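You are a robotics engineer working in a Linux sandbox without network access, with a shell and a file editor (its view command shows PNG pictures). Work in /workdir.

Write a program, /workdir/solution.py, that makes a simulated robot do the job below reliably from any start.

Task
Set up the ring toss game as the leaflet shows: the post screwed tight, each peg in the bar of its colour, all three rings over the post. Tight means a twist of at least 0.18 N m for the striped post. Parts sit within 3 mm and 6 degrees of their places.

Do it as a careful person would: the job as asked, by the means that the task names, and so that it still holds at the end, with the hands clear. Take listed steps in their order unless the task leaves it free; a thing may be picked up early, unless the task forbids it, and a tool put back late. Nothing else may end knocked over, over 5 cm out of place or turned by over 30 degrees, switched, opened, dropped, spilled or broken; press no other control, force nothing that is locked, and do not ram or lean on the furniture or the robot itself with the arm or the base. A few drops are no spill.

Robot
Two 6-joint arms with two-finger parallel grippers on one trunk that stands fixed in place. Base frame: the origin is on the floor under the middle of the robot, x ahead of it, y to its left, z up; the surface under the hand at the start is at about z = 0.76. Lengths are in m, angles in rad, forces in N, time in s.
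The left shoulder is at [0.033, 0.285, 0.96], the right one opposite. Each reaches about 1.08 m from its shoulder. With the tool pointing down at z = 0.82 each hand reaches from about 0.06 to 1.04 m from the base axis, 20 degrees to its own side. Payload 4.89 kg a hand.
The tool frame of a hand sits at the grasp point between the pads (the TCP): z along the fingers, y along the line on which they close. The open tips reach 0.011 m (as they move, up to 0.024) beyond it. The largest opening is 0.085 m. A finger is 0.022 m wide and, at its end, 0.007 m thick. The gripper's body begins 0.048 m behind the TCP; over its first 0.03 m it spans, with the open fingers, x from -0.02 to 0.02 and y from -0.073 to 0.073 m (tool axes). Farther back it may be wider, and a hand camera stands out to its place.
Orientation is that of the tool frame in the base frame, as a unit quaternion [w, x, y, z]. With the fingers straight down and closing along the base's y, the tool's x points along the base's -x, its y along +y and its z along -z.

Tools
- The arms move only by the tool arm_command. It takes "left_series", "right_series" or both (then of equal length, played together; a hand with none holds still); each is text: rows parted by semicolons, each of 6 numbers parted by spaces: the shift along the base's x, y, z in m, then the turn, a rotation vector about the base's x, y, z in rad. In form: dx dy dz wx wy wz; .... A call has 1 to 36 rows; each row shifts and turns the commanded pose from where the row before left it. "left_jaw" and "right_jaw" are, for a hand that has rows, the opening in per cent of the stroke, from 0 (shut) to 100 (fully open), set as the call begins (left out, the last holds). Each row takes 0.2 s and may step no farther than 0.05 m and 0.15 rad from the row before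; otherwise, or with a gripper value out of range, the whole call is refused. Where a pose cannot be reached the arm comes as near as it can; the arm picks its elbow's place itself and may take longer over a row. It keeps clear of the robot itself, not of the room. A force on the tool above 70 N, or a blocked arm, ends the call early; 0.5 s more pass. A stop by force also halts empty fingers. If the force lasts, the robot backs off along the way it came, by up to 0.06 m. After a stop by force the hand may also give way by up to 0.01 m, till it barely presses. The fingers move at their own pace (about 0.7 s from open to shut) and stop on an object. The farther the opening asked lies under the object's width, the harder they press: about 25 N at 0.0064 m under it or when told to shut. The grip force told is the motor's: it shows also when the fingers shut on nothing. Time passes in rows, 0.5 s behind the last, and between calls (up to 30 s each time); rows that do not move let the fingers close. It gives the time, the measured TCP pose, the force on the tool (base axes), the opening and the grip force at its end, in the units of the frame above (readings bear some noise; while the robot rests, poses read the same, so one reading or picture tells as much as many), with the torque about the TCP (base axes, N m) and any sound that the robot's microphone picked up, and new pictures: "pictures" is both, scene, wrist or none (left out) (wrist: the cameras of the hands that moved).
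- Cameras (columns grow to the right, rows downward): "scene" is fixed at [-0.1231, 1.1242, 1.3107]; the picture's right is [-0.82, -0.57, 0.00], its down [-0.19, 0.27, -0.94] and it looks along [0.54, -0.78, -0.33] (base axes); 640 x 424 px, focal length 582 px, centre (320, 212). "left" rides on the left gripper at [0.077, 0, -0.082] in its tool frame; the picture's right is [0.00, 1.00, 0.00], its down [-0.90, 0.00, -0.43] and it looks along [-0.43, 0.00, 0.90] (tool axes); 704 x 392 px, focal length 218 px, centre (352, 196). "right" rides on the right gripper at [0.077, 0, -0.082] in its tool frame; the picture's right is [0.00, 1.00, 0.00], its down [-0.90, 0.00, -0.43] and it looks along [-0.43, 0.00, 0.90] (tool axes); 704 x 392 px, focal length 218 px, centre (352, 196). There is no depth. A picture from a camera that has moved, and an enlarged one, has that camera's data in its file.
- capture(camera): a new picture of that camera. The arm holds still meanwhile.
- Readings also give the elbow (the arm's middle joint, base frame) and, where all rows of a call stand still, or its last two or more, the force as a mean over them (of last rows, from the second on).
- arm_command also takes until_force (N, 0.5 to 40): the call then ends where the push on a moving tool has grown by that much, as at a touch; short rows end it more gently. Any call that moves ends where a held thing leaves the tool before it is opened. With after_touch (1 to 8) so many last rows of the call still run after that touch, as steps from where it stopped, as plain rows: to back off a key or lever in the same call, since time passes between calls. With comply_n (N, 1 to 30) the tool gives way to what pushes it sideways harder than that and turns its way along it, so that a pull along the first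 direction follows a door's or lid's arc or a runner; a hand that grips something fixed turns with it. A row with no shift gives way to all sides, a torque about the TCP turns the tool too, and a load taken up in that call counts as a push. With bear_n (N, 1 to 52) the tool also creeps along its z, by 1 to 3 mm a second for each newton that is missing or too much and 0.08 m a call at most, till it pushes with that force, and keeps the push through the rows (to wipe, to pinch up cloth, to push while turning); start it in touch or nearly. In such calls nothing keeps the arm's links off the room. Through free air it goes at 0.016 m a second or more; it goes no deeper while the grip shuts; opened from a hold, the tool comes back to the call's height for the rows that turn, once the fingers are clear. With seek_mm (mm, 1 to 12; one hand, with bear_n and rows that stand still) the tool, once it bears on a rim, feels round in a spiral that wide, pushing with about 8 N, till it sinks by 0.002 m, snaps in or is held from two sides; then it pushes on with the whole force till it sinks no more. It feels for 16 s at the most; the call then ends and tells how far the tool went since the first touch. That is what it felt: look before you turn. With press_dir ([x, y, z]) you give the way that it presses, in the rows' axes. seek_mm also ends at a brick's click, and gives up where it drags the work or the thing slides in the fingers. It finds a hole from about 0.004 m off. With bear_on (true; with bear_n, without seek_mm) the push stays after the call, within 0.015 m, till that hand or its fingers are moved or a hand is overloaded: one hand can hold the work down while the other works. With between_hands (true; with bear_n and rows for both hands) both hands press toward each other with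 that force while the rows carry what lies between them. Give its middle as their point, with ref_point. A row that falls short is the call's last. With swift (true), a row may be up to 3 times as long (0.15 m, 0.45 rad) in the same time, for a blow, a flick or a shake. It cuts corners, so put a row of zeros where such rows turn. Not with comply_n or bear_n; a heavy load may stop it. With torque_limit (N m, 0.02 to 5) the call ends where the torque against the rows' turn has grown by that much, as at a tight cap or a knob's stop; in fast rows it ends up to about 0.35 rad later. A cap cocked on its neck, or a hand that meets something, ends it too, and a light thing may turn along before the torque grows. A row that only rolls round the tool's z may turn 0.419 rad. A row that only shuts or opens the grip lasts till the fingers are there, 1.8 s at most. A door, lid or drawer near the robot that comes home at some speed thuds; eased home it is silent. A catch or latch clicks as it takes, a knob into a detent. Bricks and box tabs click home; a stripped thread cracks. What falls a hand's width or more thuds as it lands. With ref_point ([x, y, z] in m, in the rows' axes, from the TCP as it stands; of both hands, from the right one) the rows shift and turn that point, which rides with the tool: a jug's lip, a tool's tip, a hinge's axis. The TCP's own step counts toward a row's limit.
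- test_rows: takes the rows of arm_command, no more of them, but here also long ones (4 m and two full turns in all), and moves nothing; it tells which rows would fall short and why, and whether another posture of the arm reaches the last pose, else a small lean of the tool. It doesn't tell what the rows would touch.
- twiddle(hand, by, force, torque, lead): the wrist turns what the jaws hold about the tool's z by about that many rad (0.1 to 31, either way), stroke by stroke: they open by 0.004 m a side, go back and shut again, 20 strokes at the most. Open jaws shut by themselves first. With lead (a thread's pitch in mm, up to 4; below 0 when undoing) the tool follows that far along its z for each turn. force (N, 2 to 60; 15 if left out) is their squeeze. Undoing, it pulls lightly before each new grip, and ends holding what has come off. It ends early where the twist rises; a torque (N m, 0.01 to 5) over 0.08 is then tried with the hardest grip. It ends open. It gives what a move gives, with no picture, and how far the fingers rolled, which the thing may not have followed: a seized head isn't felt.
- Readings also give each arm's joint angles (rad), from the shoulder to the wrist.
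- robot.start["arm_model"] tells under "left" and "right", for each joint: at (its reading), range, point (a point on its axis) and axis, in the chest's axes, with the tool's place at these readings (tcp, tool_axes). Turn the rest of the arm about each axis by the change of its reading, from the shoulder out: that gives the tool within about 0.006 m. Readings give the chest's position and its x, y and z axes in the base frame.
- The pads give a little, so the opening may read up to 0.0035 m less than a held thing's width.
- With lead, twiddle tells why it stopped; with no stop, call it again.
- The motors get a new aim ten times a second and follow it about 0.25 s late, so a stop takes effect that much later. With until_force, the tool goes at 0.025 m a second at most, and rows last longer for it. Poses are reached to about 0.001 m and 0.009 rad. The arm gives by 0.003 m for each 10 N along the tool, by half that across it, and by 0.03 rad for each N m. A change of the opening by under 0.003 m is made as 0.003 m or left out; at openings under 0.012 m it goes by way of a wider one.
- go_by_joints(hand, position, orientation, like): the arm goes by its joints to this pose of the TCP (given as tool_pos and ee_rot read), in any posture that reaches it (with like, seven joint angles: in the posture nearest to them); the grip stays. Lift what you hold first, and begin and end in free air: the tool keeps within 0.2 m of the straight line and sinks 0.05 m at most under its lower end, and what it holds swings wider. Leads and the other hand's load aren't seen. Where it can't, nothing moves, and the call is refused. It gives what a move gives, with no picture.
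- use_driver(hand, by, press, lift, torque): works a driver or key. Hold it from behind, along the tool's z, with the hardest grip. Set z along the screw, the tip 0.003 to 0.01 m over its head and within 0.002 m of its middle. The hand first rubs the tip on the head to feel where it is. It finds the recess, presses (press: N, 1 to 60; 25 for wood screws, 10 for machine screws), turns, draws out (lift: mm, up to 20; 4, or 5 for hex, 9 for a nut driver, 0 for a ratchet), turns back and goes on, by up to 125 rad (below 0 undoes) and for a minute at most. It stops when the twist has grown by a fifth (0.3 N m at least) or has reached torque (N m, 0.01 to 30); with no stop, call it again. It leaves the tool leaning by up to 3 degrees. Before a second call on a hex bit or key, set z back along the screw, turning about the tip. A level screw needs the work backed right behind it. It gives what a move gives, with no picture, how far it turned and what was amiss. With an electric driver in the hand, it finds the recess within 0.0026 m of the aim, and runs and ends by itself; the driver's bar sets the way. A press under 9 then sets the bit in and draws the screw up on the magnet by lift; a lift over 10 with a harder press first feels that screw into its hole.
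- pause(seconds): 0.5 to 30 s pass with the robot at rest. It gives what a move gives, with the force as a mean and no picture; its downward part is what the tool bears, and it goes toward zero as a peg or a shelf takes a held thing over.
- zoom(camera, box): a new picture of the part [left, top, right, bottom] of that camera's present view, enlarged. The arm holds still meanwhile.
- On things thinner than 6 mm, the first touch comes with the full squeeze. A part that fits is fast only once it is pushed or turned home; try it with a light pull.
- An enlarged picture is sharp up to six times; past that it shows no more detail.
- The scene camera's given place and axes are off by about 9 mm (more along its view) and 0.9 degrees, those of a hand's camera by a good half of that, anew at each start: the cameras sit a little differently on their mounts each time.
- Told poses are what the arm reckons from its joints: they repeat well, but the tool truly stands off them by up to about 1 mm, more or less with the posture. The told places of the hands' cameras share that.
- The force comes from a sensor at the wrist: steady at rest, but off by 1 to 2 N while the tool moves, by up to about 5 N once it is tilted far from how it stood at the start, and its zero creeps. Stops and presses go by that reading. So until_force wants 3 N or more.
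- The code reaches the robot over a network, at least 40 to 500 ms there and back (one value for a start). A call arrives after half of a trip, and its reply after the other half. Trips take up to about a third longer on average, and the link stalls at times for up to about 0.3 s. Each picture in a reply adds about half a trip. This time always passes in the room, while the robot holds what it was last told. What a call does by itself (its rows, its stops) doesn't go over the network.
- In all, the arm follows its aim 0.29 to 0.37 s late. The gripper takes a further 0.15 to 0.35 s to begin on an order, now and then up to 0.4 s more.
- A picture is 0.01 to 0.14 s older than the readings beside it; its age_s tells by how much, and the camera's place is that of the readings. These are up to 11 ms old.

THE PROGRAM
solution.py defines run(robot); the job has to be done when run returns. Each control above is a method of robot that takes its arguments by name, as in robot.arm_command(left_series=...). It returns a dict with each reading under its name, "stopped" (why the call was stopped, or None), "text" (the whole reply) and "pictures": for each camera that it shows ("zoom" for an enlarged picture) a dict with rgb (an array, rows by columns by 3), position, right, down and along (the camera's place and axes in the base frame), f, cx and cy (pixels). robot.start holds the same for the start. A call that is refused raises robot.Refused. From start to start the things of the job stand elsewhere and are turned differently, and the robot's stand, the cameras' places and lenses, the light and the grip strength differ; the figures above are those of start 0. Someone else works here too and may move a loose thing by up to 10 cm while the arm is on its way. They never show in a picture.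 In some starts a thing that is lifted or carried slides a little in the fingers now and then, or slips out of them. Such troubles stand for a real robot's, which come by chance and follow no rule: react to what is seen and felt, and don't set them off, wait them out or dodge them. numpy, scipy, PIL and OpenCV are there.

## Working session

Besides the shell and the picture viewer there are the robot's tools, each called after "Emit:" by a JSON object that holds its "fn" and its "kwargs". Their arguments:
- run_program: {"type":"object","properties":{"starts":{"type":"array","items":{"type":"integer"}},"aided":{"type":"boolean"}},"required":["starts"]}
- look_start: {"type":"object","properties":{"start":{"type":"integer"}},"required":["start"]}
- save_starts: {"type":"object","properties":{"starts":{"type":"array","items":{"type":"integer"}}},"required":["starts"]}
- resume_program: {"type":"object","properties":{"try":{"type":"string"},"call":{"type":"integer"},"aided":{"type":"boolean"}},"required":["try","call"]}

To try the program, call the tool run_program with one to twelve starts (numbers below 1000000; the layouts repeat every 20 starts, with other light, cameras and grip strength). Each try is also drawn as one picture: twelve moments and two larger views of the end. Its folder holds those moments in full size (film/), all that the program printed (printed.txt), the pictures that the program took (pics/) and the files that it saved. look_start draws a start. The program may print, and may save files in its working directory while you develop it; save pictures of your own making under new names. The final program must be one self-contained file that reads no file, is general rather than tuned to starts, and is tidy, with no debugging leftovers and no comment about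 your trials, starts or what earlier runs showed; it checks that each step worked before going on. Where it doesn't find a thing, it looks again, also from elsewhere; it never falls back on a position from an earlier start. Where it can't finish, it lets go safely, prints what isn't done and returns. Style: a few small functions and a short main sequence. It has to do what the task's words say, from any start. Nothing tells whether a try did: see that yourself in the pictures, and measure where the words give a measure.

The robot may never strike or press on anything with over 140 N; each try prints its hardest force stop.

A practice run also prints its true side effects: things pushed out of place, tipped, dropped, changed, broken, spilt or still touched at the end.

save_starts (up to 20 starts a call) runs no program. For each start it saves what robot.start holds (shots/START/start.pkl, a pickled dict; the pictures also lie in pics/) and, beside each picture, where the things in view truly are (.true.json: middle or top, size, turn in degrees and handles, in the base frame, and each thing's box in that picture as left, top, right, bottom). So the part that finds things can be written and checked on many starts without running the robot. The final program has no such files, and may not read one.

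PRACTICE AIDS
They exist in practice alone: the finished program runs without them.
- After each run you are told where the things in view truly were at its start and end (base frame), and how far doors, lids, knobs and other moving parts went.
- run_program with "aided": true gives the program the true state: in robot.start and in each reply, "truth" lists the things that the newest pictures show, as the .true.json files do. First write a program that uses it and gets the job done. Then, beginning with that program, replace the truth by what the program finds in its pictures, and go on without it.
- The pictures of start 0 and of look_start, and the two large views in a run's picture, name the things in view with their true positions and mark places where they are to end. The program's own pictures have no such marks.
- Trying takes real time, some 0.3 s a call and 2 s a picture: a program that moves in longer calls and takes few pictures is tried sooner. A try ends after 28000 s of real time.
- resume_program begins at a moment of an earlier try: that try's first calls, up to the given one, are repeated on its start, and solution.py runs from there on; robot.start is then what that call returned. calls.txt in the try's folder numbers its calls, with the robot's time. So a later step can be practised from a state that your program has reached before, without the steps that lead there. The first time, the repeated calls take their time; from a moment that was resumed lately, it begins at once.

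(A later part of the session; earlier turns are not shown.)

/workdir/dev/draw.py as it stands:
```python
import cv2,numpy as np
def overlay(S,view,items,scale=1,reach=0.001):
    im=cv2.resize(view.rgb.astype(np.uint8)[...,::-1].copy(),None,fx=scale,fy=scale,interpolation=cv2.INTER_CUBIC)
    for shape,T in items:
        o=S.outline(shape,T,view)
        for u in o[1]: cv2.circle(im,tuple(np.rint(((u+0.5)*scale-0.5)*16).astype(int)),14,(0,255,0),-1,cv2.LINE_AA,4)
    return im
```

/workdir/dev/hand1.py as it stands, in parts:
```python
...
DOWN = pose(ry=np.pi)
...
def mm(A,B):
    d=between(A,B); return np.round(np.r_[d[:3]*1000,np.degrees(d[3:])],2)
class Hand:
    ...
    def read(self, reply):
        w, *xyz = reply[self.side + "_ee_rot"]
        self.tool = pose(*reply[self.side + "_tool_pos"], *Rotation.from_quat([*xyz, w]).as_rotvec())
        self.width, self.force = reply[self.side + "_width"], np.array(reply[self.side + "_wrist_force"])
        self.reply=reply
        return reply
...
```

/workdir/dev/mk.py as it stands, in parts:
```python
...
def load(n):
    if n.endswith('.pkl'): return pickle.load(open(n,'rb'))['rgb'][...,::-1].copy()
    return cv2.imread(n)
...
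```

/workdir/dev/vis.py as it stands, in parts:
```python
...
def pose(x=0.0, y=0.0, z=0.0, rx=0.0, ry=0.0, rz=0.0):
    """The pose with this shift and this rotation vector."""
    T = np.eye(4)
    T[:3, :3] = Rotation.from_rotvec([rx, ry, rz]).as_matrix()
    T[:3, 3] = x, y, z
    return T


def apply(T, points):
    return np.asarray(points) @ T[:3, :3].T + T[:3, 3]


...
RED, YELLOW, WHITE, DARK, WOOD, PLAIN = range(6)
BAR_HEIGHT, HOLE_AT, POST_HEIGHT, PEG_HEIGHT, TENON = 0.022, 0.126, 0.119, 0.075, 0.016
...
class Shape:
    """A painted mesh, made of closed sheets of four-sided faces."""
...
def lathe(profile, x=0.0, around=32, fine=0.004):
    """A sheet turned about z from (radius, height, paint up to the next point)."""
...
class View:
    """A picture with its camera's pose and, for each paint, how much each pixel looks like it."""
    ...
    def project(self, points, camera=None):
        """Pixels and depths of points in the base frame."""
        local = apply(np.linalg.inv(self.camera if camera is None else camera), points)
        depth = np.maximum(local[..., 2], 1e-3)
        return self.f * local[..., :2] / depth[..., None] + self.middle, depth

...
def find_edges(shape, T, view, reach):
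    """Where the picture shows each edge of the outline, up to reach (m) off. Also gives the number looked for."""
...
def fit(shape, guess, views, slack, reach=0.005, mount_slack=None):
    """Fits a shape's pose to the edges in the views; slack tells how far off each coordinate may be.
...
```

```bash
cd /workdir; cat > dev/t4.py <<'E'
import sys,pickle,glob; sys.path.insert(0,'/workdir/dev')
import vis as S, numpy as np, cv2
from vis import *
from draw import *; from mk import mont
exec(open('/workdir/dev/hand1.py').read())
ML=pose(-0.0002,0.0044,0.0026,-0.0065,0.0029,0.0014); MR=pose(0.0035,-0.0028,-0.0122,0.0014,-0.0036,-0.003)
def V(r,n,M=None):
    f=glob.glob('/workdir/runs/%03d_*/%s*'%(r,('v%03d'%n if isinstance(n,int) else n+'.')))[0]
    p=pickle.load(open(f,'rb')); return View(p,p['mount'] if M is None else M)
def ring(R,a,b,n=2,w=4):
    an=np.linspace(-np.pi/2,1.5*np.pi,25); c,s=np.cos(an),np.sin(an)
    grid,paint=lathe([(R+a*np.sign(x)*abs(x)**(2/n),b*np.sign(y)*abs(y)**(2/n),WHITE) for x,y in zip(c,s)],around=48)
    paint[:,np.arange(48)%12<w]=RED
    return Shape('ring',(grid,paint))
if __name__=='__main__':
    v=V(9,2); v2=V(9,7)
    T=pose(0.7625,-0.340,0.7775,rz=np.radians(54))
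    ims=[]
    for R,a,b in((0.0365,0.0095,0.0085),(0.036,0.01,0.0085)):
      for vv,TT in ((v,T),(v2,pose(0.763,-0.485,0.7775,rz=np.radians(-194)))):
        sh=ring(R,a,b); F,s,_=fit(sh,TT,[vv],[.01,.01,.003,.002,.002,.1],0.004); print(R,a,b,mm(TT,F),s)
        im=overlay(S,vv,[(sh,F)],2.0); u=(vv.project(F[:3,3])[0]*2).astype(int); ims.append(im[u[1]-170:u[1]+170,u[0]-175:u[0]+175])
    cv2.imwrite('/workdir/dev/a.png',cv2.resize(np.vstack([np.hstack(ims[:2]),np.hstack(ims[2:])]),None,fx=1.4,fy=1.4))
E
python3 dev/t4.py
```

```text
0.0365 0.0095 0.0085 [-2.06 -0.75  3.29  0.   -0.01  0.18] 0.8134715025906736
0.0365 0.0095 0.0085 [-2.2  -1.32  4.41 -0.   -0.01 -0.52] 0.8041237113402062
0.036 0.01 0.0085 [-2.06 -0.84  4.    0.   -0.01  0.32] 0.6321243523316062
0.036 0.01 0.0085 [-2.24 -1.42  4.5   0.   -0.01 -0.33] 0.7010309278350515
```

View /workdir/dev/a.png

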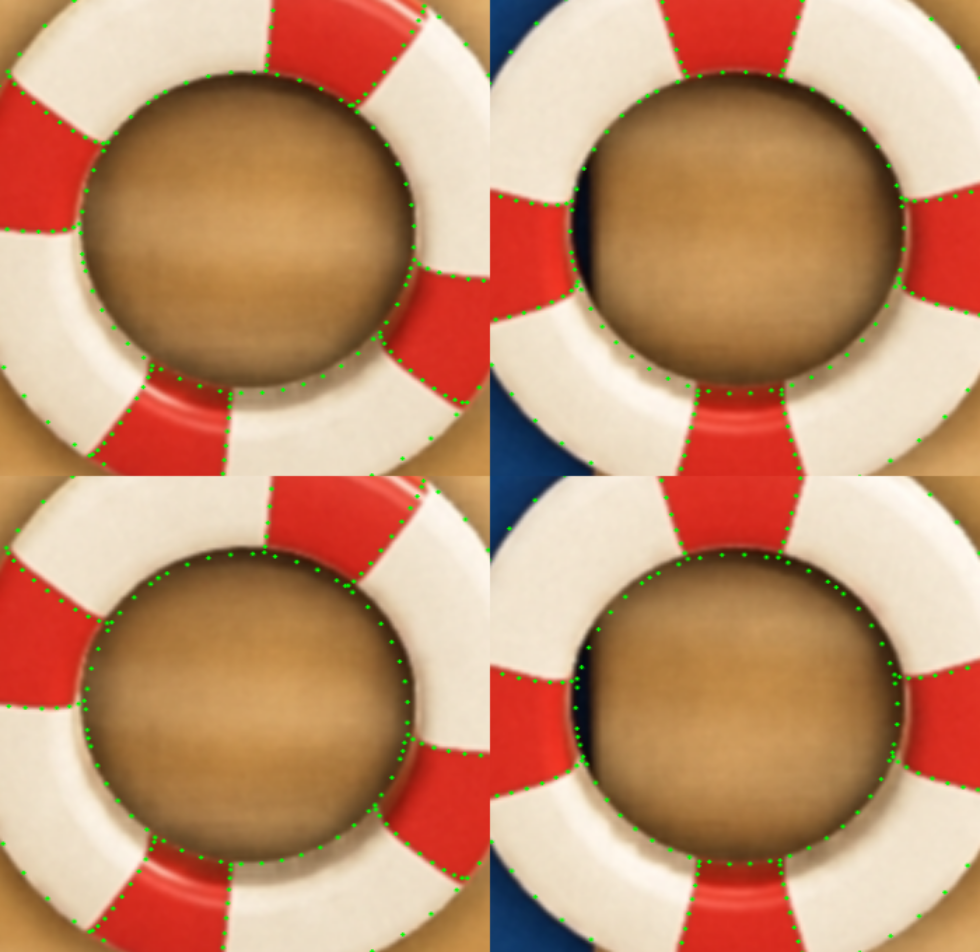

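```bash
cd /workdir; cat > dev/t5.py <<'E'
from t4 import *
def rms(sh,T,views):
    out=[];n=0
    for v in views:
        p,at,nn,k=find_edges(sh,T,v,0.0015)
        px,d=v.project(apply(T,p)); out.append(np.sum((px-at)*nn,1)*d/v.f); n+=k
    o=np.concatenate(out); return np.mean(np.minimum(np.abs(o),0.0006))*1000,len(o)/n
T=pose(0.763,0.302,0.7775,rz=np.radians(-93-15))
sh=ring(0.0365,0.0095,0.0085)
views=[]
for n in 'L0 L0z L1 L1z L2 L2z L3 L3z L4 L4z L5 L5z L6 L6z g0 g0z p0 p0z r0 r0z'.split():
    try: v=V(3,n,ML)
    except Exception as e: print(n,e); continue
    F,s,_=fit(sh,T,[v],[.01,.01,.004,.002,.002,.1],0.004); 
    if s>0.3: print(n,round(v.f),v.camera[:3,3],mm(T,F),round(s,2))
    if s>0.5: views.append(v)
A=[V(9,2)];B=[V(9,7)]
for R,a,b,n in [(R,a,b,n) for R in (0.0365,0.037,0.0375) for a in (0.009,0.0095,) for b,n in ((0.0085,2),(0.0085,2.6),(0.0085,3.5))]:
    sh=ring(R,a,b,n); o=[]
    for vs,TT in ((views,T),(A,pose(0.7625,-0.340,0.7775,rz=np.radians(54))),(B,pose(0.763,-0.485,0.7775,rz=np.radians(-194)))):
        F,s,_=fit(sh,TT,vs,[.01,.01,.004,.002,.002,.1],0.003); o.append((mm(TT,F)[:3],round(s,2),np.round(rms(sh,F,vs),3)))
    print(R,a,b,n,*[x for y in o for x in y])
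E
cd dev; python3 t5.py
```

```text
L0 218 [ 0.6384 -0.0832  1.0623] [-3.43 -3.12  1.98  0.01 -0.   -0.23] 0.63
L2 218 [ 0.6843 -0.1498  1.0621] [-2.72 -1.88  1.17  0.   -0.   -0.27] 0.62
L3 218 [ 0.5653 -0.0838  1.0107] [-4.74 -4.57  1.71  0.   -0.   -0.14] 0.59
p0 218 [0.5534 0.1642 1.0485] [-3.2  -0.8   2.14 -0.    0.    0.58] 0.51
p0z 544 [0.5535 0.1643 1.0485] [-1.29  0.46  0.57  0.    0.    0.94] 0.59
r0 218 [0.6229 0.2301 1.0605] [-1.48 -0.81  2.55  0.   -0.    0.08] 0.81
r0z 371 [0.6229 0.2301 1.0605] [-2.38 -1.23  4.38  0.   -0.    0.12] 0.76
0.0365 0.009 0.0085 2 [-2.01 -0.57  1.01] 0.5 [0.477 0.623] [-2.04 -0.62  5.59] 0.71 [0.325 0.851] [-2.29 -1.34  6.68] 0.75 [0.316 0.872]
0.0365 0.009 0.0085 2.6 [-1.62 -0.36 -0.03] 0.54 [0.478 0.646] [-2.32 -0.75  4.96] 0.75 [0.344 0.895] [-2.42 -1.35  5.78] 0.78 [0.322 0.896]
0.0365 0.009 0.0085 3.5 [-1.14 -0.02 -1.18] 0.59 [0.481 0.699] [-2.17 -0.73  3.21] 0.71 [0.265 0.871] [-2.35 -1.31  3.86] 0.83 [0.325 0.908]
0.0365 0.0095 0.0085 2 [-1.79 -0.4   0.62] 0.53 [0.469 0.643] [-2.09 -0.75  3.57] 0.81 [0.359 0.902] [-2.25 -1.29  4.74] 0.77 [0.332 0.897]
0.0365 0.0095 0.0085 2.6 [-1.4  -0.24 -0.34] 0.55 [0.475 0.657] [-2.04 -0.78  2.9 ] 0.72 [0.263 0.879] [-2.15 -1.32  3.24] 0.76 [0.281 0.894]
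0.0365 0.0095 0.0085 3.5 [-1.01 -0.04 -1.28] 0.6 [0.462 0.704] [-1.91 -0.84  1.9 ] 0.76 [0.33  0.866] [-1.98 -1.34  2.33] 0.82 [0.315 0.894]
0.037 0.009 0.0085 2 [-2.09 -0.47  0.65] 0.5 [0.465 0.605] [-1.02 -0.67  2.6 ] 0.72 [0.331 0.851] [-1.22 -1.43  3.38] 0.74 [0.327 0.882]
0.037 0.009 0.0085 2.6 [-1.71 -0.32 -0.31] 0.53 [0.471 0.646] [-1.26 -0.81  1.83] 0.71 [0.359 0.845] [-1.47 -1.37  2.73] 0.76 [0.344 0.886]
0.037 0.009 0.0085 3.5 [-0.9   0.04 -1.25] 0.6 [0.472 0.714] [-1.25 -0.79  0.15] 0.72 [0.311 0.876] [-1.42 -1.31  1.01] 0.82 [0.365 0.913]
0.037 0.0095 0.0085 2 [-1.71 -0.49  0.43] 0.54 [0.47  0.646] [-1.15 -0.81  1.09] 0.8 [0.352 0.912] [-1.26 -1.44  1.93] 0.78 [0.309 0.892]
0.037 0.0095 0.0085 2.6 [-1.17 -0.15 -0.56] 0.57 [0.476 0.683] [-1.07 -0.8  -0.22] 0.72 [0.26  0.889] [-1.18 -1.39  0.28] 0.74 [0.275 0.904]
0.037 0.0095 0.0085 3.5 [-0.63  0.15 -1.46] 0.6 [0.454 0.702] [-0.93 -0.82 -1.24] 0.68 [0.252 0.853] [-1.01 -1.4  -0.93] 0.73 [0.232 0.88 ]
0.0375 0.009 0.0085 2 [-1.78 -0.32  0.29] 0.48 [0.473 0.599] [-0.06 -0.84 -0.38] 0.71 [0.361 0.867] [-0.21 -1.52  0.16] 0.73 [0.341 0.903]
0.0375 0.009 0.0085 2.6 [-1.3  -0.08 -0.79] 0.53 [0.484 0.643] [-0.39 -0.79 -1.06] 0.72 [0.383 0.845] [-0.56 -1.45 -0.35] 0.78 [0.352 0.876]
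0.0375 0.009 0.0085 3.5 [-0.52  0.24 -1.62] 0.58 [0.463 0.697] [-0.28 -0.88 -2.98] 0.74 [0.379 0.889] [-0.48 -1.4  -1.81] 0.76 [0.373 0.922]
0.0375 0.0095 0.0085 2 [-1.19 -0.21 -0.1 ] 0.5 [0.486 0.645] [-0.09 -0.86 -1.9 ] 0.75 [0.332 0.886] [-0.19 -1.47 -1.41] 0.77 [0.305 0.881]
0.0375 0.0095 0.0085 2.6 [-0.68  0.02 -1.1 ] 0.55 [0.478 0.67 ] [-0.08 -0.84 -3.2 ] 0.7 [0.279 0.884] [-0.14 -1.49 -2.6 ] 0.78 [0.314 0.904]
0.0375 0.0095 0.0085 3.5 [-0.08  0.32 -1.89] 0.56 [0.439 0.685] [ 0.09 -0.84 -4.59] 0.69 [0.224 0.853] [-0.02 -1.44 -4.22] 0.72 [0.22 0.88]
```

```bash
cd /workdir/dev; cat > t6.py <<'E'
from t4 import *
def peg(paint,head):
    return Shape('p', lathe([(0, -TENON, WOOD), (0.0058, -TENON, WOOD), (0.0058, 0, PLAIN),(0.01, 0, paint)] + head))
H=[(0.01,0.0545,PLAIN),(0.007,0.056,WHITE),(0.0098,0.059,WHITE),(0.0112,0.063,WHITE),(0.0108,0.067,WHITE),(0.0085,0.0712,WHITE),(0.0045,0.074,WHITE),(0,0.075,WHITE)]
if __name__=='__main__':
  ims=[]
  for n,p,xy in ((1,YELLOW,(0.612,-0.339)),(9,RED,(0.614,-0.273))):
    v=V(7,n); sh=peg(p,H); G=pose(*xy,0.789); T,s,_=fit(sh,G,[v],[.005,.005,.0003,.003,.003,.003],0.003); print(mm(G,T),s)
    im=overlay(S,v,[(sh,T)],2.0); u=(v.project(apply(T,[0,0,0.04]))[0]*2).astype(int); im=im[max(0,u[1]-200):u[1]+200,u[0]-100:u[0]+100]; ims.append(cv2.resize(im,(392,784)))
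  for n,p,z in ((10,RED,0.0405),(2,YELLOW,0.041)):
    v=V(7,n); q=pickle.load(open(glob.glob('/workdir/runs/007*/v%03d*'%n)[0],'rb')); G=q['tool']@pose(z=z)@DOWN; sh=peg(p,H)
    T,s,_=fit(sh,G,[v],[.001,.001,.0003,.003,.003,.003],0.003); print(mm(G,T),s)
    im=overlay(S,v,[(sh,T)],2.0); u=int(v.project(T[:3,3])[0][0]*2); im=im[:,u-150:u+150]; ims.append(im)
  cv2.imwrite('a.png',np.hstack(ims))
E
python3 t6.py
```

```text
[-1.47 -1.31 -0.01  0.02 -0.04  0.  ] 0.527027027027027
[-1.72 -1.17 -0.02  0.04 -0.08  0.  ] 0.5352112676056338
[-0.2  -0.76 -0.34 -0.06 -0.12 -0.  ] 0.6915887850467289
[ 0.2  -0.88 -0.16 -0.04 -0.05 -0.  ] 0.6448598130841121
```

View /workdir/dev/a.png

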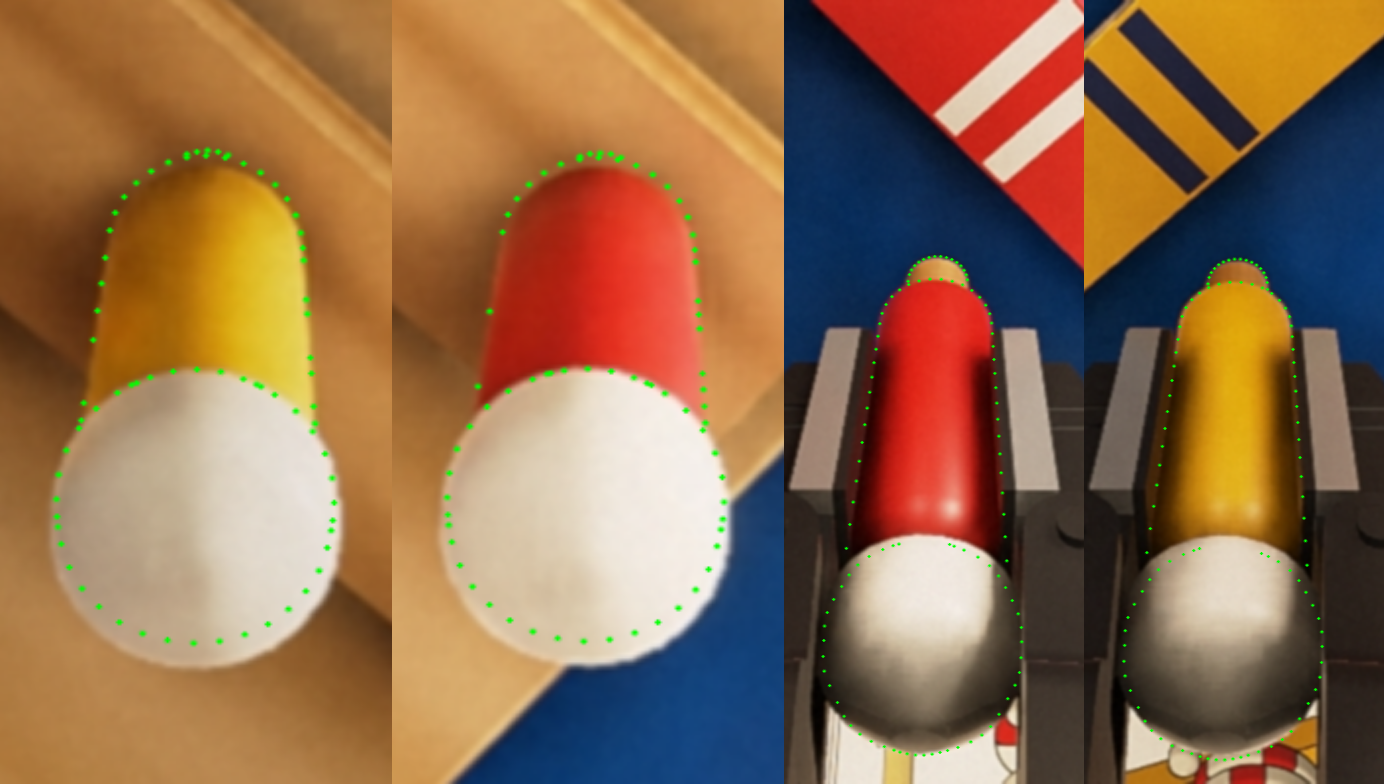

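```bash
cd /workdir/dev; cat > t7.py <<'E'
from t6 import *
from t5rms import rms
data=[]
for n,p,xy in ((1,YELLOW,(0.612,-0.339)),(5,YELLOW,(0.611,-0.405)),(9,RED,(0.614,-0.273)),(13,RED,(0.609,-0.471))):
    data.append((V(7,n),p,pose(*xy,0.789),[.005,.005,.0003,.003,.003,.003]))
for n,p,z in ((10,RED,0.0405),(2,YELLOW,0.041)):
    q=pickle.load(open(glob.glob('/workdir/runs/007*/v%03d*'%n)[0],'rb')); data.append((V(7,n),p,q['tool']@pose(z=z)@DOWN,[.001,.001,.0003,.003,.003,.003]))
for r in (0.011,0.0115,0.012):
  for zc in (0.061,0.0625,0.064):
    H=[(0.01,zc-0.009,PLAIN)]+[(r*np.sin(a),zc-r*np.cos(a),WHITE) for a in np.linspace(0.9,np.pi,10)]
    o=[]
    for v,p,G,sl in data:
        sh=peg(p,H); T,s,_=fit(sh,G,[v],sl,0.003); o.append(f'{mm(G,T)[:3].round(1)} {s:.2f} {rms(sh,T,[v])[0]:.2f}')
    print(r,zc,*o)
E
sed -n '1,/return np.mean/p' t5.py > t5rms.py; python3 t7.py
```

```text
0.011 0.061 [-0.7 -0.6  0. ] 0.58 0.25 [-1.3 -0.9 -0. ] 0.54 0.24 [-1.  -0.6 -0. ] 0.62 0.19 [-1.  -0.8  0. ] 0.61 0.24 [-0.1 -0.7 -0. ] 0.59 0.27 [ 0.3 -0.9  0. ] 0.57 0.25
0.011 0.0625 [-0.9 -0.8 -0. ] 0.50 0.30 [-1.5 -1.2 -0. ] 0.49 0.28 [-1.2 -0.8 -0. ] 0.62 0.27 [-1.2 -1.  -0. ] 0.55 0.32 [-0.2 -0.8  0. ] 0.54 0.28 [ 0.4 -0.8  0.2] 0.61 0.29
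0.011 0.064 [-0.6 -0.5  0. ] 0.39 0.43 [-1.2 -0.9  0. ] 0.37 0.40 [-1.  -0.6  0. ] 0.43 0.40 [-0.9 -0.7  0. ] 0.36 0.43 [-0.2 -0.7 -0.1] 0.63 0.28 [ 0.2 -0.8 -0. ] 0.66 0.29
0.0115 0.061 [-0.4 -0.3  0. ] 0.66 0.25 [-1.1 -0.7  0. ] 0.62 0.22 [-0.9 -0.4  0. ] 0.67 0.18 [-0.8 -0.6  0. ] 0.68 0.22 [-0.1 -0.8 -0. ] 0.57 0.26 [ 0.3 -0.9  0.1] 0.54 0.30
0.0115 0.0625 [-0.7 -0.6  0. ] 0.66 0.23 [-1.3 -0.9  0. ] 0.70 0.20 [-1.  -0.6  0. ] 0.64 0.18 [-1.  -0.7  0. ] 0.64 0.19 [-0.1 -0.8  0. ] 0.72 0.22 [ 0.2 -1.   0.1] 0.72 0.25
0.0115 0.064 [-0.4 -0.4  0.1] 0.70 0.31 [-1.1 -0.7  0.1] 0.70 0.32 [-1.  -0.6  0. ] 0.65 0.32 [-0.9 -0.7  0. ] 0.62 0.34 [-0.2 -0.8 -0. ] 0.62 0.28 [ 0.2 -0.9 -0. ] 0.62 0.29
0.012 0.061 [0.2 0.2 0.1] 0.81 0.28 [-0.3 -0.1  0.1] 0.79 0.30 [-0.1  0.3  0.1] 0.82 0.28 [0.1 0.1 0.1] 0.79 0.30 [-0.2 -0.8  0. ] 0.54 0.27 [ 0.4 -0.9  0.4] 0.61 0.33
0.012 0.0625 [-0.2 -0.2  0. ] 0.91 0.19 [-0.9 -0.5  0.1] 0.87 0.19 [-0.6 -0.2  0.1] 0.91 0.20 [-0.5 -0.4  0.1] 0.91 0.22 [-0.2 -0.8 -0.1] 0.65 0.28 [ 0.2 -0.8 -0. ] 0.65 0.29
0.012 0.064 [-0.6 -0.6  0. ] 0.93 0.12 [-1.2 -0.8  0. ] 0.90 0.11 [-1.  -0.5  0. ] 0.93 0.10 [-0.9 -0.7  0. ] 0.91 0.12 [-0.2 -0.8 -0. ] 0.67 0.24 [ 0.2 -1.  -0. ] 0.67 0.27
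```

```bash
cd /workdir; python3 - <<'E'
import pickle,json,glob,numpy as np
s=pickle.load(open('shots/2/start.pkl','rb'))
print(s.keys())
print(json.dumps(s['arm_model']['left'])[:1500])
for i in range(20):
    th={}
    for f in glob.glob(f'shots/{i}/pics/*.true.json'):
        for t in json.load(open(f))['things']: th[(t['name'],tuple(t['centre']))]=t
    g=lambda n:[t for t in th.values() if t['name']==n]
    y=g('yellow base bar')[0]; c=np.array(y['centre'][:2])
    rel=lambda n:[tuple(np.round((np.array(t['centre'][:2])-c)*1000).astype(int).tolist()) for t in g(n)]
    print(i,c,y['yaw']+45,'red',rel('red cross bar'),'post',rel('striped post'),'rp',rel('red peg'),'ring',rel('lifebuoy ring'),'tool',np.round(s['left_tool_pos'],2),np.round(s['right_tool_pos'],2))
print(sorted({t['name'] for i in range(20) for f in glob.glob(f'shots/{i}/pics/*.true.json') for t in json.load(open(f))['things']}))
E
grep -h -i "twist\|joint" runs/006_start2/printed.txt | cut -c1-700 | head; tail -5 runs/006_start2/calls.txt | cut -c1-300
```

```text
dict_keys(['stopped', 'text', 'time', 'left_tool_pos', 'left_ee_rot', 'left_wrist_force', 'left_torque', 'left_width', 'left_gripper_force', 'left_joint angles', 'left_elbow', 'right_tool_pos', 'right_ee_rot', 'right_wrist_force', 'right_torque', 'right_width', 'right_gripper_force', 'right_joint angles', 'right_elbow', 'chest position', 'chest axes', 'pictures', 'arm_model'])
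{"at": [0.37245, 0.21921, 0.0, 1.43274, 1.65091, 1.57062, 0.37193], "range": [[-2.96706, 2.96706], [-1.65806, 1.95477], [0.0, 0.0], [0.03491, 2.86234], [-1.15192, 4.76475], [-2.96706, 2.96706], [-3.05433, 3.05433]], "point": [[0.06, 0.42, 0.0], [0.0098, 0.2915, 0.0], [0.0098, 0.2915, 0.0], [0.1435, 0.3799, 0.4148], [0.5074, 0.2377, 0.3831], [0.4612, 0.1194, 0.3831], [0.5543, 0.083, 0.283]], "axis": [[0.0, 0.0, -1.0], [0.3638, 0.9315, 0.0], [0.0, 0.0, 0.0], [0.3638, 0.9315, 0.0], [-0.3638, -0.9315, 0.0], [0.9315, -0.3638, -0.0009], [0.0009, -0.0002, 1.0]], "slides": [false, false, false, false, false, false, false], "tcp": [0.5542, 0.0831, 0.141], "tool_axes": [[-1.0, 0.0004, 0.0009], [0.0004, 1.0, 0.0002], [-0.0009, 0.0002, -1.0]]}
0 [0.64  0.038] 216.0 red [(2, 371)] post [(-66, 303)] rp [(-63, -204), (-63, -402)] ring [(68, 445), (86, -233), (59, -446)] tool [0.55 0.08 1.1 ] [ 0.67 -0.45  1.06]
1 [0.71  0.089] 217.0 red [(-24, 339)] post [(-90, 269)] rp [(-80, -208), (-80, -406)] ring [(40, 414), (34, -270), (56, -449)] tool [0.55 0.08 1.1 ] [ 0.67 -0.45  1.06]
2 [ 0.71  -0.083] -46.0 red [(-15, 314)] post [(-85, 248)] rp [(-96, -190), (-101, -388)] ring [(53, 385), (53, -256), (53, -402)] tool [0.55 0.08 1.1 ] [ 0.67 -0.45  1.06]
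3 [ 0.732 -0.024] 126.0 red [(16, 330)] post [(-46, 257)] rp [(-60, -210), (-71, -408)] ring [(76, 409), (63, -250), (40, -423)] tool [0.55 0.08 1.1 ] [ 0.67 -0.45  1.06]
4 [0.776 0.024] -49.0 red [(-20, 289)] post [(-85, 218)] rp [(-107, -229), (-105, -427)] ring [(43, 364), (18, -299), (-2, -425)] tool [0.55 0.08 1.1 ] [ 0.67 -0.45  1.06]
5 [ 0.747 -0.027] -46.0 red [(-8, 323)] post [(-74, 253)] rp [(-72, -197), (-70, -395)] ring [(57, 398), (52, -211), (28, -405)] tool [0.55 0.08 1.1 ] [ 0.67 -0.45  1.06]
6 [ 0.618 -0.014] -38.0 red [(-8, 336)] post [(-73, 265)] rp [(-85, -219), (-95, -417)] ring [(55, 411), (-1, -216), (23, -406)] tool [0.55 0.08 1.1 ] [ 0.67 -0.45  1.06]
7 [ 0.605 -0.025] -46.0 red [(-8, 349)] post [(-70, 275)] rp [(-86, -183), (-90, -381)] ring [(51, 428), (58, -274), (28, -413)] tool [0.55 0.08 1.1 ] [ 0.67 -0.45  1.06]
8 [0.749 0.048] 57.0 red [(3, 301)] post [(-67, 235)] rp [(-93, -237), (-81, -435)] ring [(71, 372), (-16, -243), (80, -406)] tool [0.55 0.08 1.1 ] [ 0.67 -0.45  1.06]
9 [0.71  0.003] -57.0 red [(2, 312)] post [(-64, 242)] rp [(-86, -233), (-105, -430)] ring [(66, 387), (0, -262), (4, -450)] tool [0.55 0.08 1.1 ] [ 0.67 -0.45  1.06]
10 [ 0.747 -0.073] -43.0 red [(4, 285)] post [(-66, 218)] rp [(-89, -289), (-69, -486)] ring [(72, 356), (62, -284), (47, -427)] tool [0.55 0.08 1.1 ] [ 0.67 -0.45  1.06]
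11 [ 0.614 -0.038] -35.0 red [(-2, 303)] post [(-68, 233)] rp [(-85, -226), (-87, -424)] ring [(62, 378), (67, -225), (16, -423)] tool [0.55 0.08 1.1 ] [ 0.67 -0.45  1.06]
12 [0.764 0.054] -43.0 red [(-2, 311)] post [(-68, 241)] rp [(-82, -231), (-103, -427)] ring [(62, 386), (25, -239), (19, -432)] tool [0.55 0.08 1.1 ] [ 0.67 -0.45  1.06]
13 [ 0.692 -0.047] -46.0 red [(6, 288)] post [(-58, 216)] rp [(-77, -225), (-72, -423)] ring [(69, 364), (56, -223), (80, -404)] tool [0.55 0.08 1.1 ] [ 0.67 -0.45  1.06]
14 [0.744 0.082] -47.0 red [(4, 327)] post [(-65, 260)] rp [(-89, -222), (-93, -420)] ring [(71, 400), (-3, -223), (37, -422)] tool [0.55 0.08 1.1 ] [ 0.67 -0.45  1.06]
15 [ 0.656 -0.022] -45.0 red [(-9, 296)] post [(-79, 230)] rp [(-95, -263), (-88, -461)] ring [(58, 368), (57, -240), (25, -379)] tool [0.55 0.08 1.1 ] [ 0.67 -0.45  1.06]
16 [ 0.709 -0.012] -124.0 red [(-2, 326)] post [(-65, 254)] rp [(-82, -204), (-82, -402)] ring [(60, 403), (43, -237), (59, -429)] tool [0.55 0.08 1.1 ] [ 0.67 -0.45  1.06]
17 [ 0.67  -0.079] -129.0 red [(-34, 372)] post [(-100, 303)] rp [(-112, -214), (-91, -410)] ring [(31, 447), (44, -217), (21, -408)] tool [0.55 0.08 1.1 ] [ 0.67 -0.45  1.06]
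18 [ 0.595 -0.015] 124.0 red [(6, 301)] post [(-57, 229)] rp [(-91, -221), (-91, -419)] ring [(68, 378), (57, -222), (15, -426)] tool [0.55 0.08 1.1 ] [ 0.67 -0.45  1.06]
19 [0.732 0.042] -42.0 red [(-38, 281)] post [(-102, 209)] rp [(-112, -238), (-102, -435)] ring [(24, 358), (10, -217), (-1, -406)] tool [0.55 0.08 1.1 ] [ 0.67 -0.45  1.06]
['bar board', 'lifebuoy ring', 'peg board', 'red cross bar', 'red peg', 'ring toss leaflet', 'side plate', 'striped menu card', 'striped post', 'wrapped lifebuoy biscuit', 'wrapped sailboat biscuit', 'wrapped whale biscuit', 'yellow base bar', 'yellow peg']
twiddle the twist at the wrist rose to the torque asked for | time: 301.0 tool_pos: [0.7061, -0.0827, 0.8747] ee_rot: [0.005, 0.413, 0.911, -0.002] wrist_force: [-0.1, 0.5, 0.2] mean force: [-0.08, 0.38, 0.27] torque: [-0.05, -0.01, 0.01] width: 0.0424 gripper_force: 0.0 fingers rolled: 3.526 strokes: 4 stopped: the twist at the wrist rose to the torque asked for
  R the twist at the wrist rose to the torque asked for | time: 301.0 tool_pos: [0.6147, -0.1716, 0.7857] ee_rot: [0.208, -0.366, 0.903, 0.085] wrist_force: [1.7, -1.4, 1.0] mean force: [1.63, -1.44, 0.96] torque: [0.05, 0.25, 0.14] width: 0.0359 gripper_force: 38.4 fingers rolled: 3.526 strokes: 4 stopped: the twist at the wrist rose to the torque asked for
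51 264.9 s capture
52 265.2 s capture
53 301.0 s twiddle
54 301.3 s capture
55 301.6 s capture
```

```bash
cd /workdir; python3 - <<'E'
import pickle,json,glob,numpy as np
for i in range(20):
    th={}
    for f in glob.glob(f'shots/{i}/pics/*.true.json'):
        for t in json.load(open(f))['things']: th[(t['name'],tuple(t['centre']))]=t
    g=lambda n:[t for t in th.values() if n in t['name']]
    y=g('yellow base bar')[0]; c=np.array(y['centre'][:2])
    rel=lambda n:[(tuple(np.round((np.array(t['centre'][:2])-c)*1000).astype(int).tolist()),t['size'],t['yaw'],t['tilt']) if n=='leaflet' else tuple(np.round((np.array(t['centre'][:2])-c)*1000).astype(int).tolist()) for t in g(n)]
    print(i,'leaf',rel('leaflet'),'card',rel('card'),'plate',rel('plate'),'pb',rel('peg board'),'bisc',min([r[0] for r in rel('biscuit')],default=0))
E
cat > dev/t8.py <<'E'
import pickle,json,glob,sys,numpy as np,cv2
sys.path.insert(0,'/workdir/dev')
from vis import *
ims=[]
for i in (0,5,8,13,17,19):
    s=pickle.load(open(f'/workdir/shots/{i}/start.pkl','rb'))
    y=[t for f in glob.glob(f'/workdir/shots/{i}/pics/*.true.json') for t in json.load(open(f))['things'] if t['name']=='yellow base bar'][0]['centre']
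    X,Y=np.meshgrid(np.arange(0.35,-0.25,-0.002),np.arange(0.7,-0.7,-0.002),indexing='ij')
    P=np.stack([X+y[0],Y+y[1],X*0+0.765],-1)
    o=[]
    for c in ('left','right'):
        v=View(s['pictures'][c],np.eye(4)); px,_=v.project(P); o.append(cv2.remap(s['pictures'][c]['rgb'],px.astype(np.float32),None,cv2.INTER_LINEAR))
    im=np.hstack([o[0][:,:400],o[1][:,400:]])[...,::-1].copy()
    for k in (0.145,0,-0.15): cv2.line(im,(0,int((0.35-k)/0.002)),(700,int((0.35-k)/0.002)),(0,255,0),1)
    ims.append(im)
cv2.imwrite('/workdir/dev/a.png',np.vstack([np.hstack(ims[k:k+2]) for k in (0,2,4)]))
E
python3 dev/t8.py
```

```text
0 leaf [] card [(237, -442)] plate [] pb [(22, -303)] bisc 254
1 leaf [] card [(217, -443)] plate [] pb [(5, -307)] bisc 0
2 leaf [] card [(217, -421)] plate [] pb [(-13, -291)] bisc 234
3 leaf [] card [] plate [] pb [(19, -313)] bisc 0
4 leaf [] card [] plate [] pb [(-21, -327)] bisc 0
5 leaf [] card [(230, -427)] plate [] pb [(14, -295)] bisc 0
6 leaf [((252, -6), [0.42, 0.193, 0.265], -90.0, 0)] card [(209, -440)] plate [] pb [(-5, -322)] bisc 226
7 leaf [((265, 5), [0.42, 0.193, 0.265], -90.0, 0)] card [(239, 381)] plate [] pb [(-3, -284)] bisc 264
8 leaf [((271, -18), [0.42, 0.193, 0.265], -90.0, 0)] card [(245, 358)] plate [] pb [(-2, -331)] bisc 270
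9 leaf [] card [(234, 353)] plate [] pb [(-11, -340)] bisc 0
10 leaf [] card [] plate [] pb [(5, -379)] bisc 0
11 leaf [((256, -32), [0.42, 0.193, 0.265], -90.0, 0)] card [(213, -466)] plate [] pb [(-1, -325)] bisc 0
12 leaf [] card [] plate [] pb [(-8, -338)] bisc 0
13 leaf [] card [] plate [] pb [(11, -322)] bisc 0
14 leaf [] card [(233, -436)] plate [(-14, -722)] pb [(-6, -323)] bisc 250
15 leaf [] card [(221, -482)] plate [] pb [(-6, -359)] bisc 238
16 leaf [] card [] plate [] pb [(3, -303)] bisc 0
17 leaf [] card [(207, -425)] plate [(-40, -711)] pb [(-17, -303)] bisc 224
18 leaf [] card [(232, -439)] plate [] pb [(-6, -320)] bisc 249
19 leaf [] card [] plate [] pb [(-22, -333)] bisc 0
```

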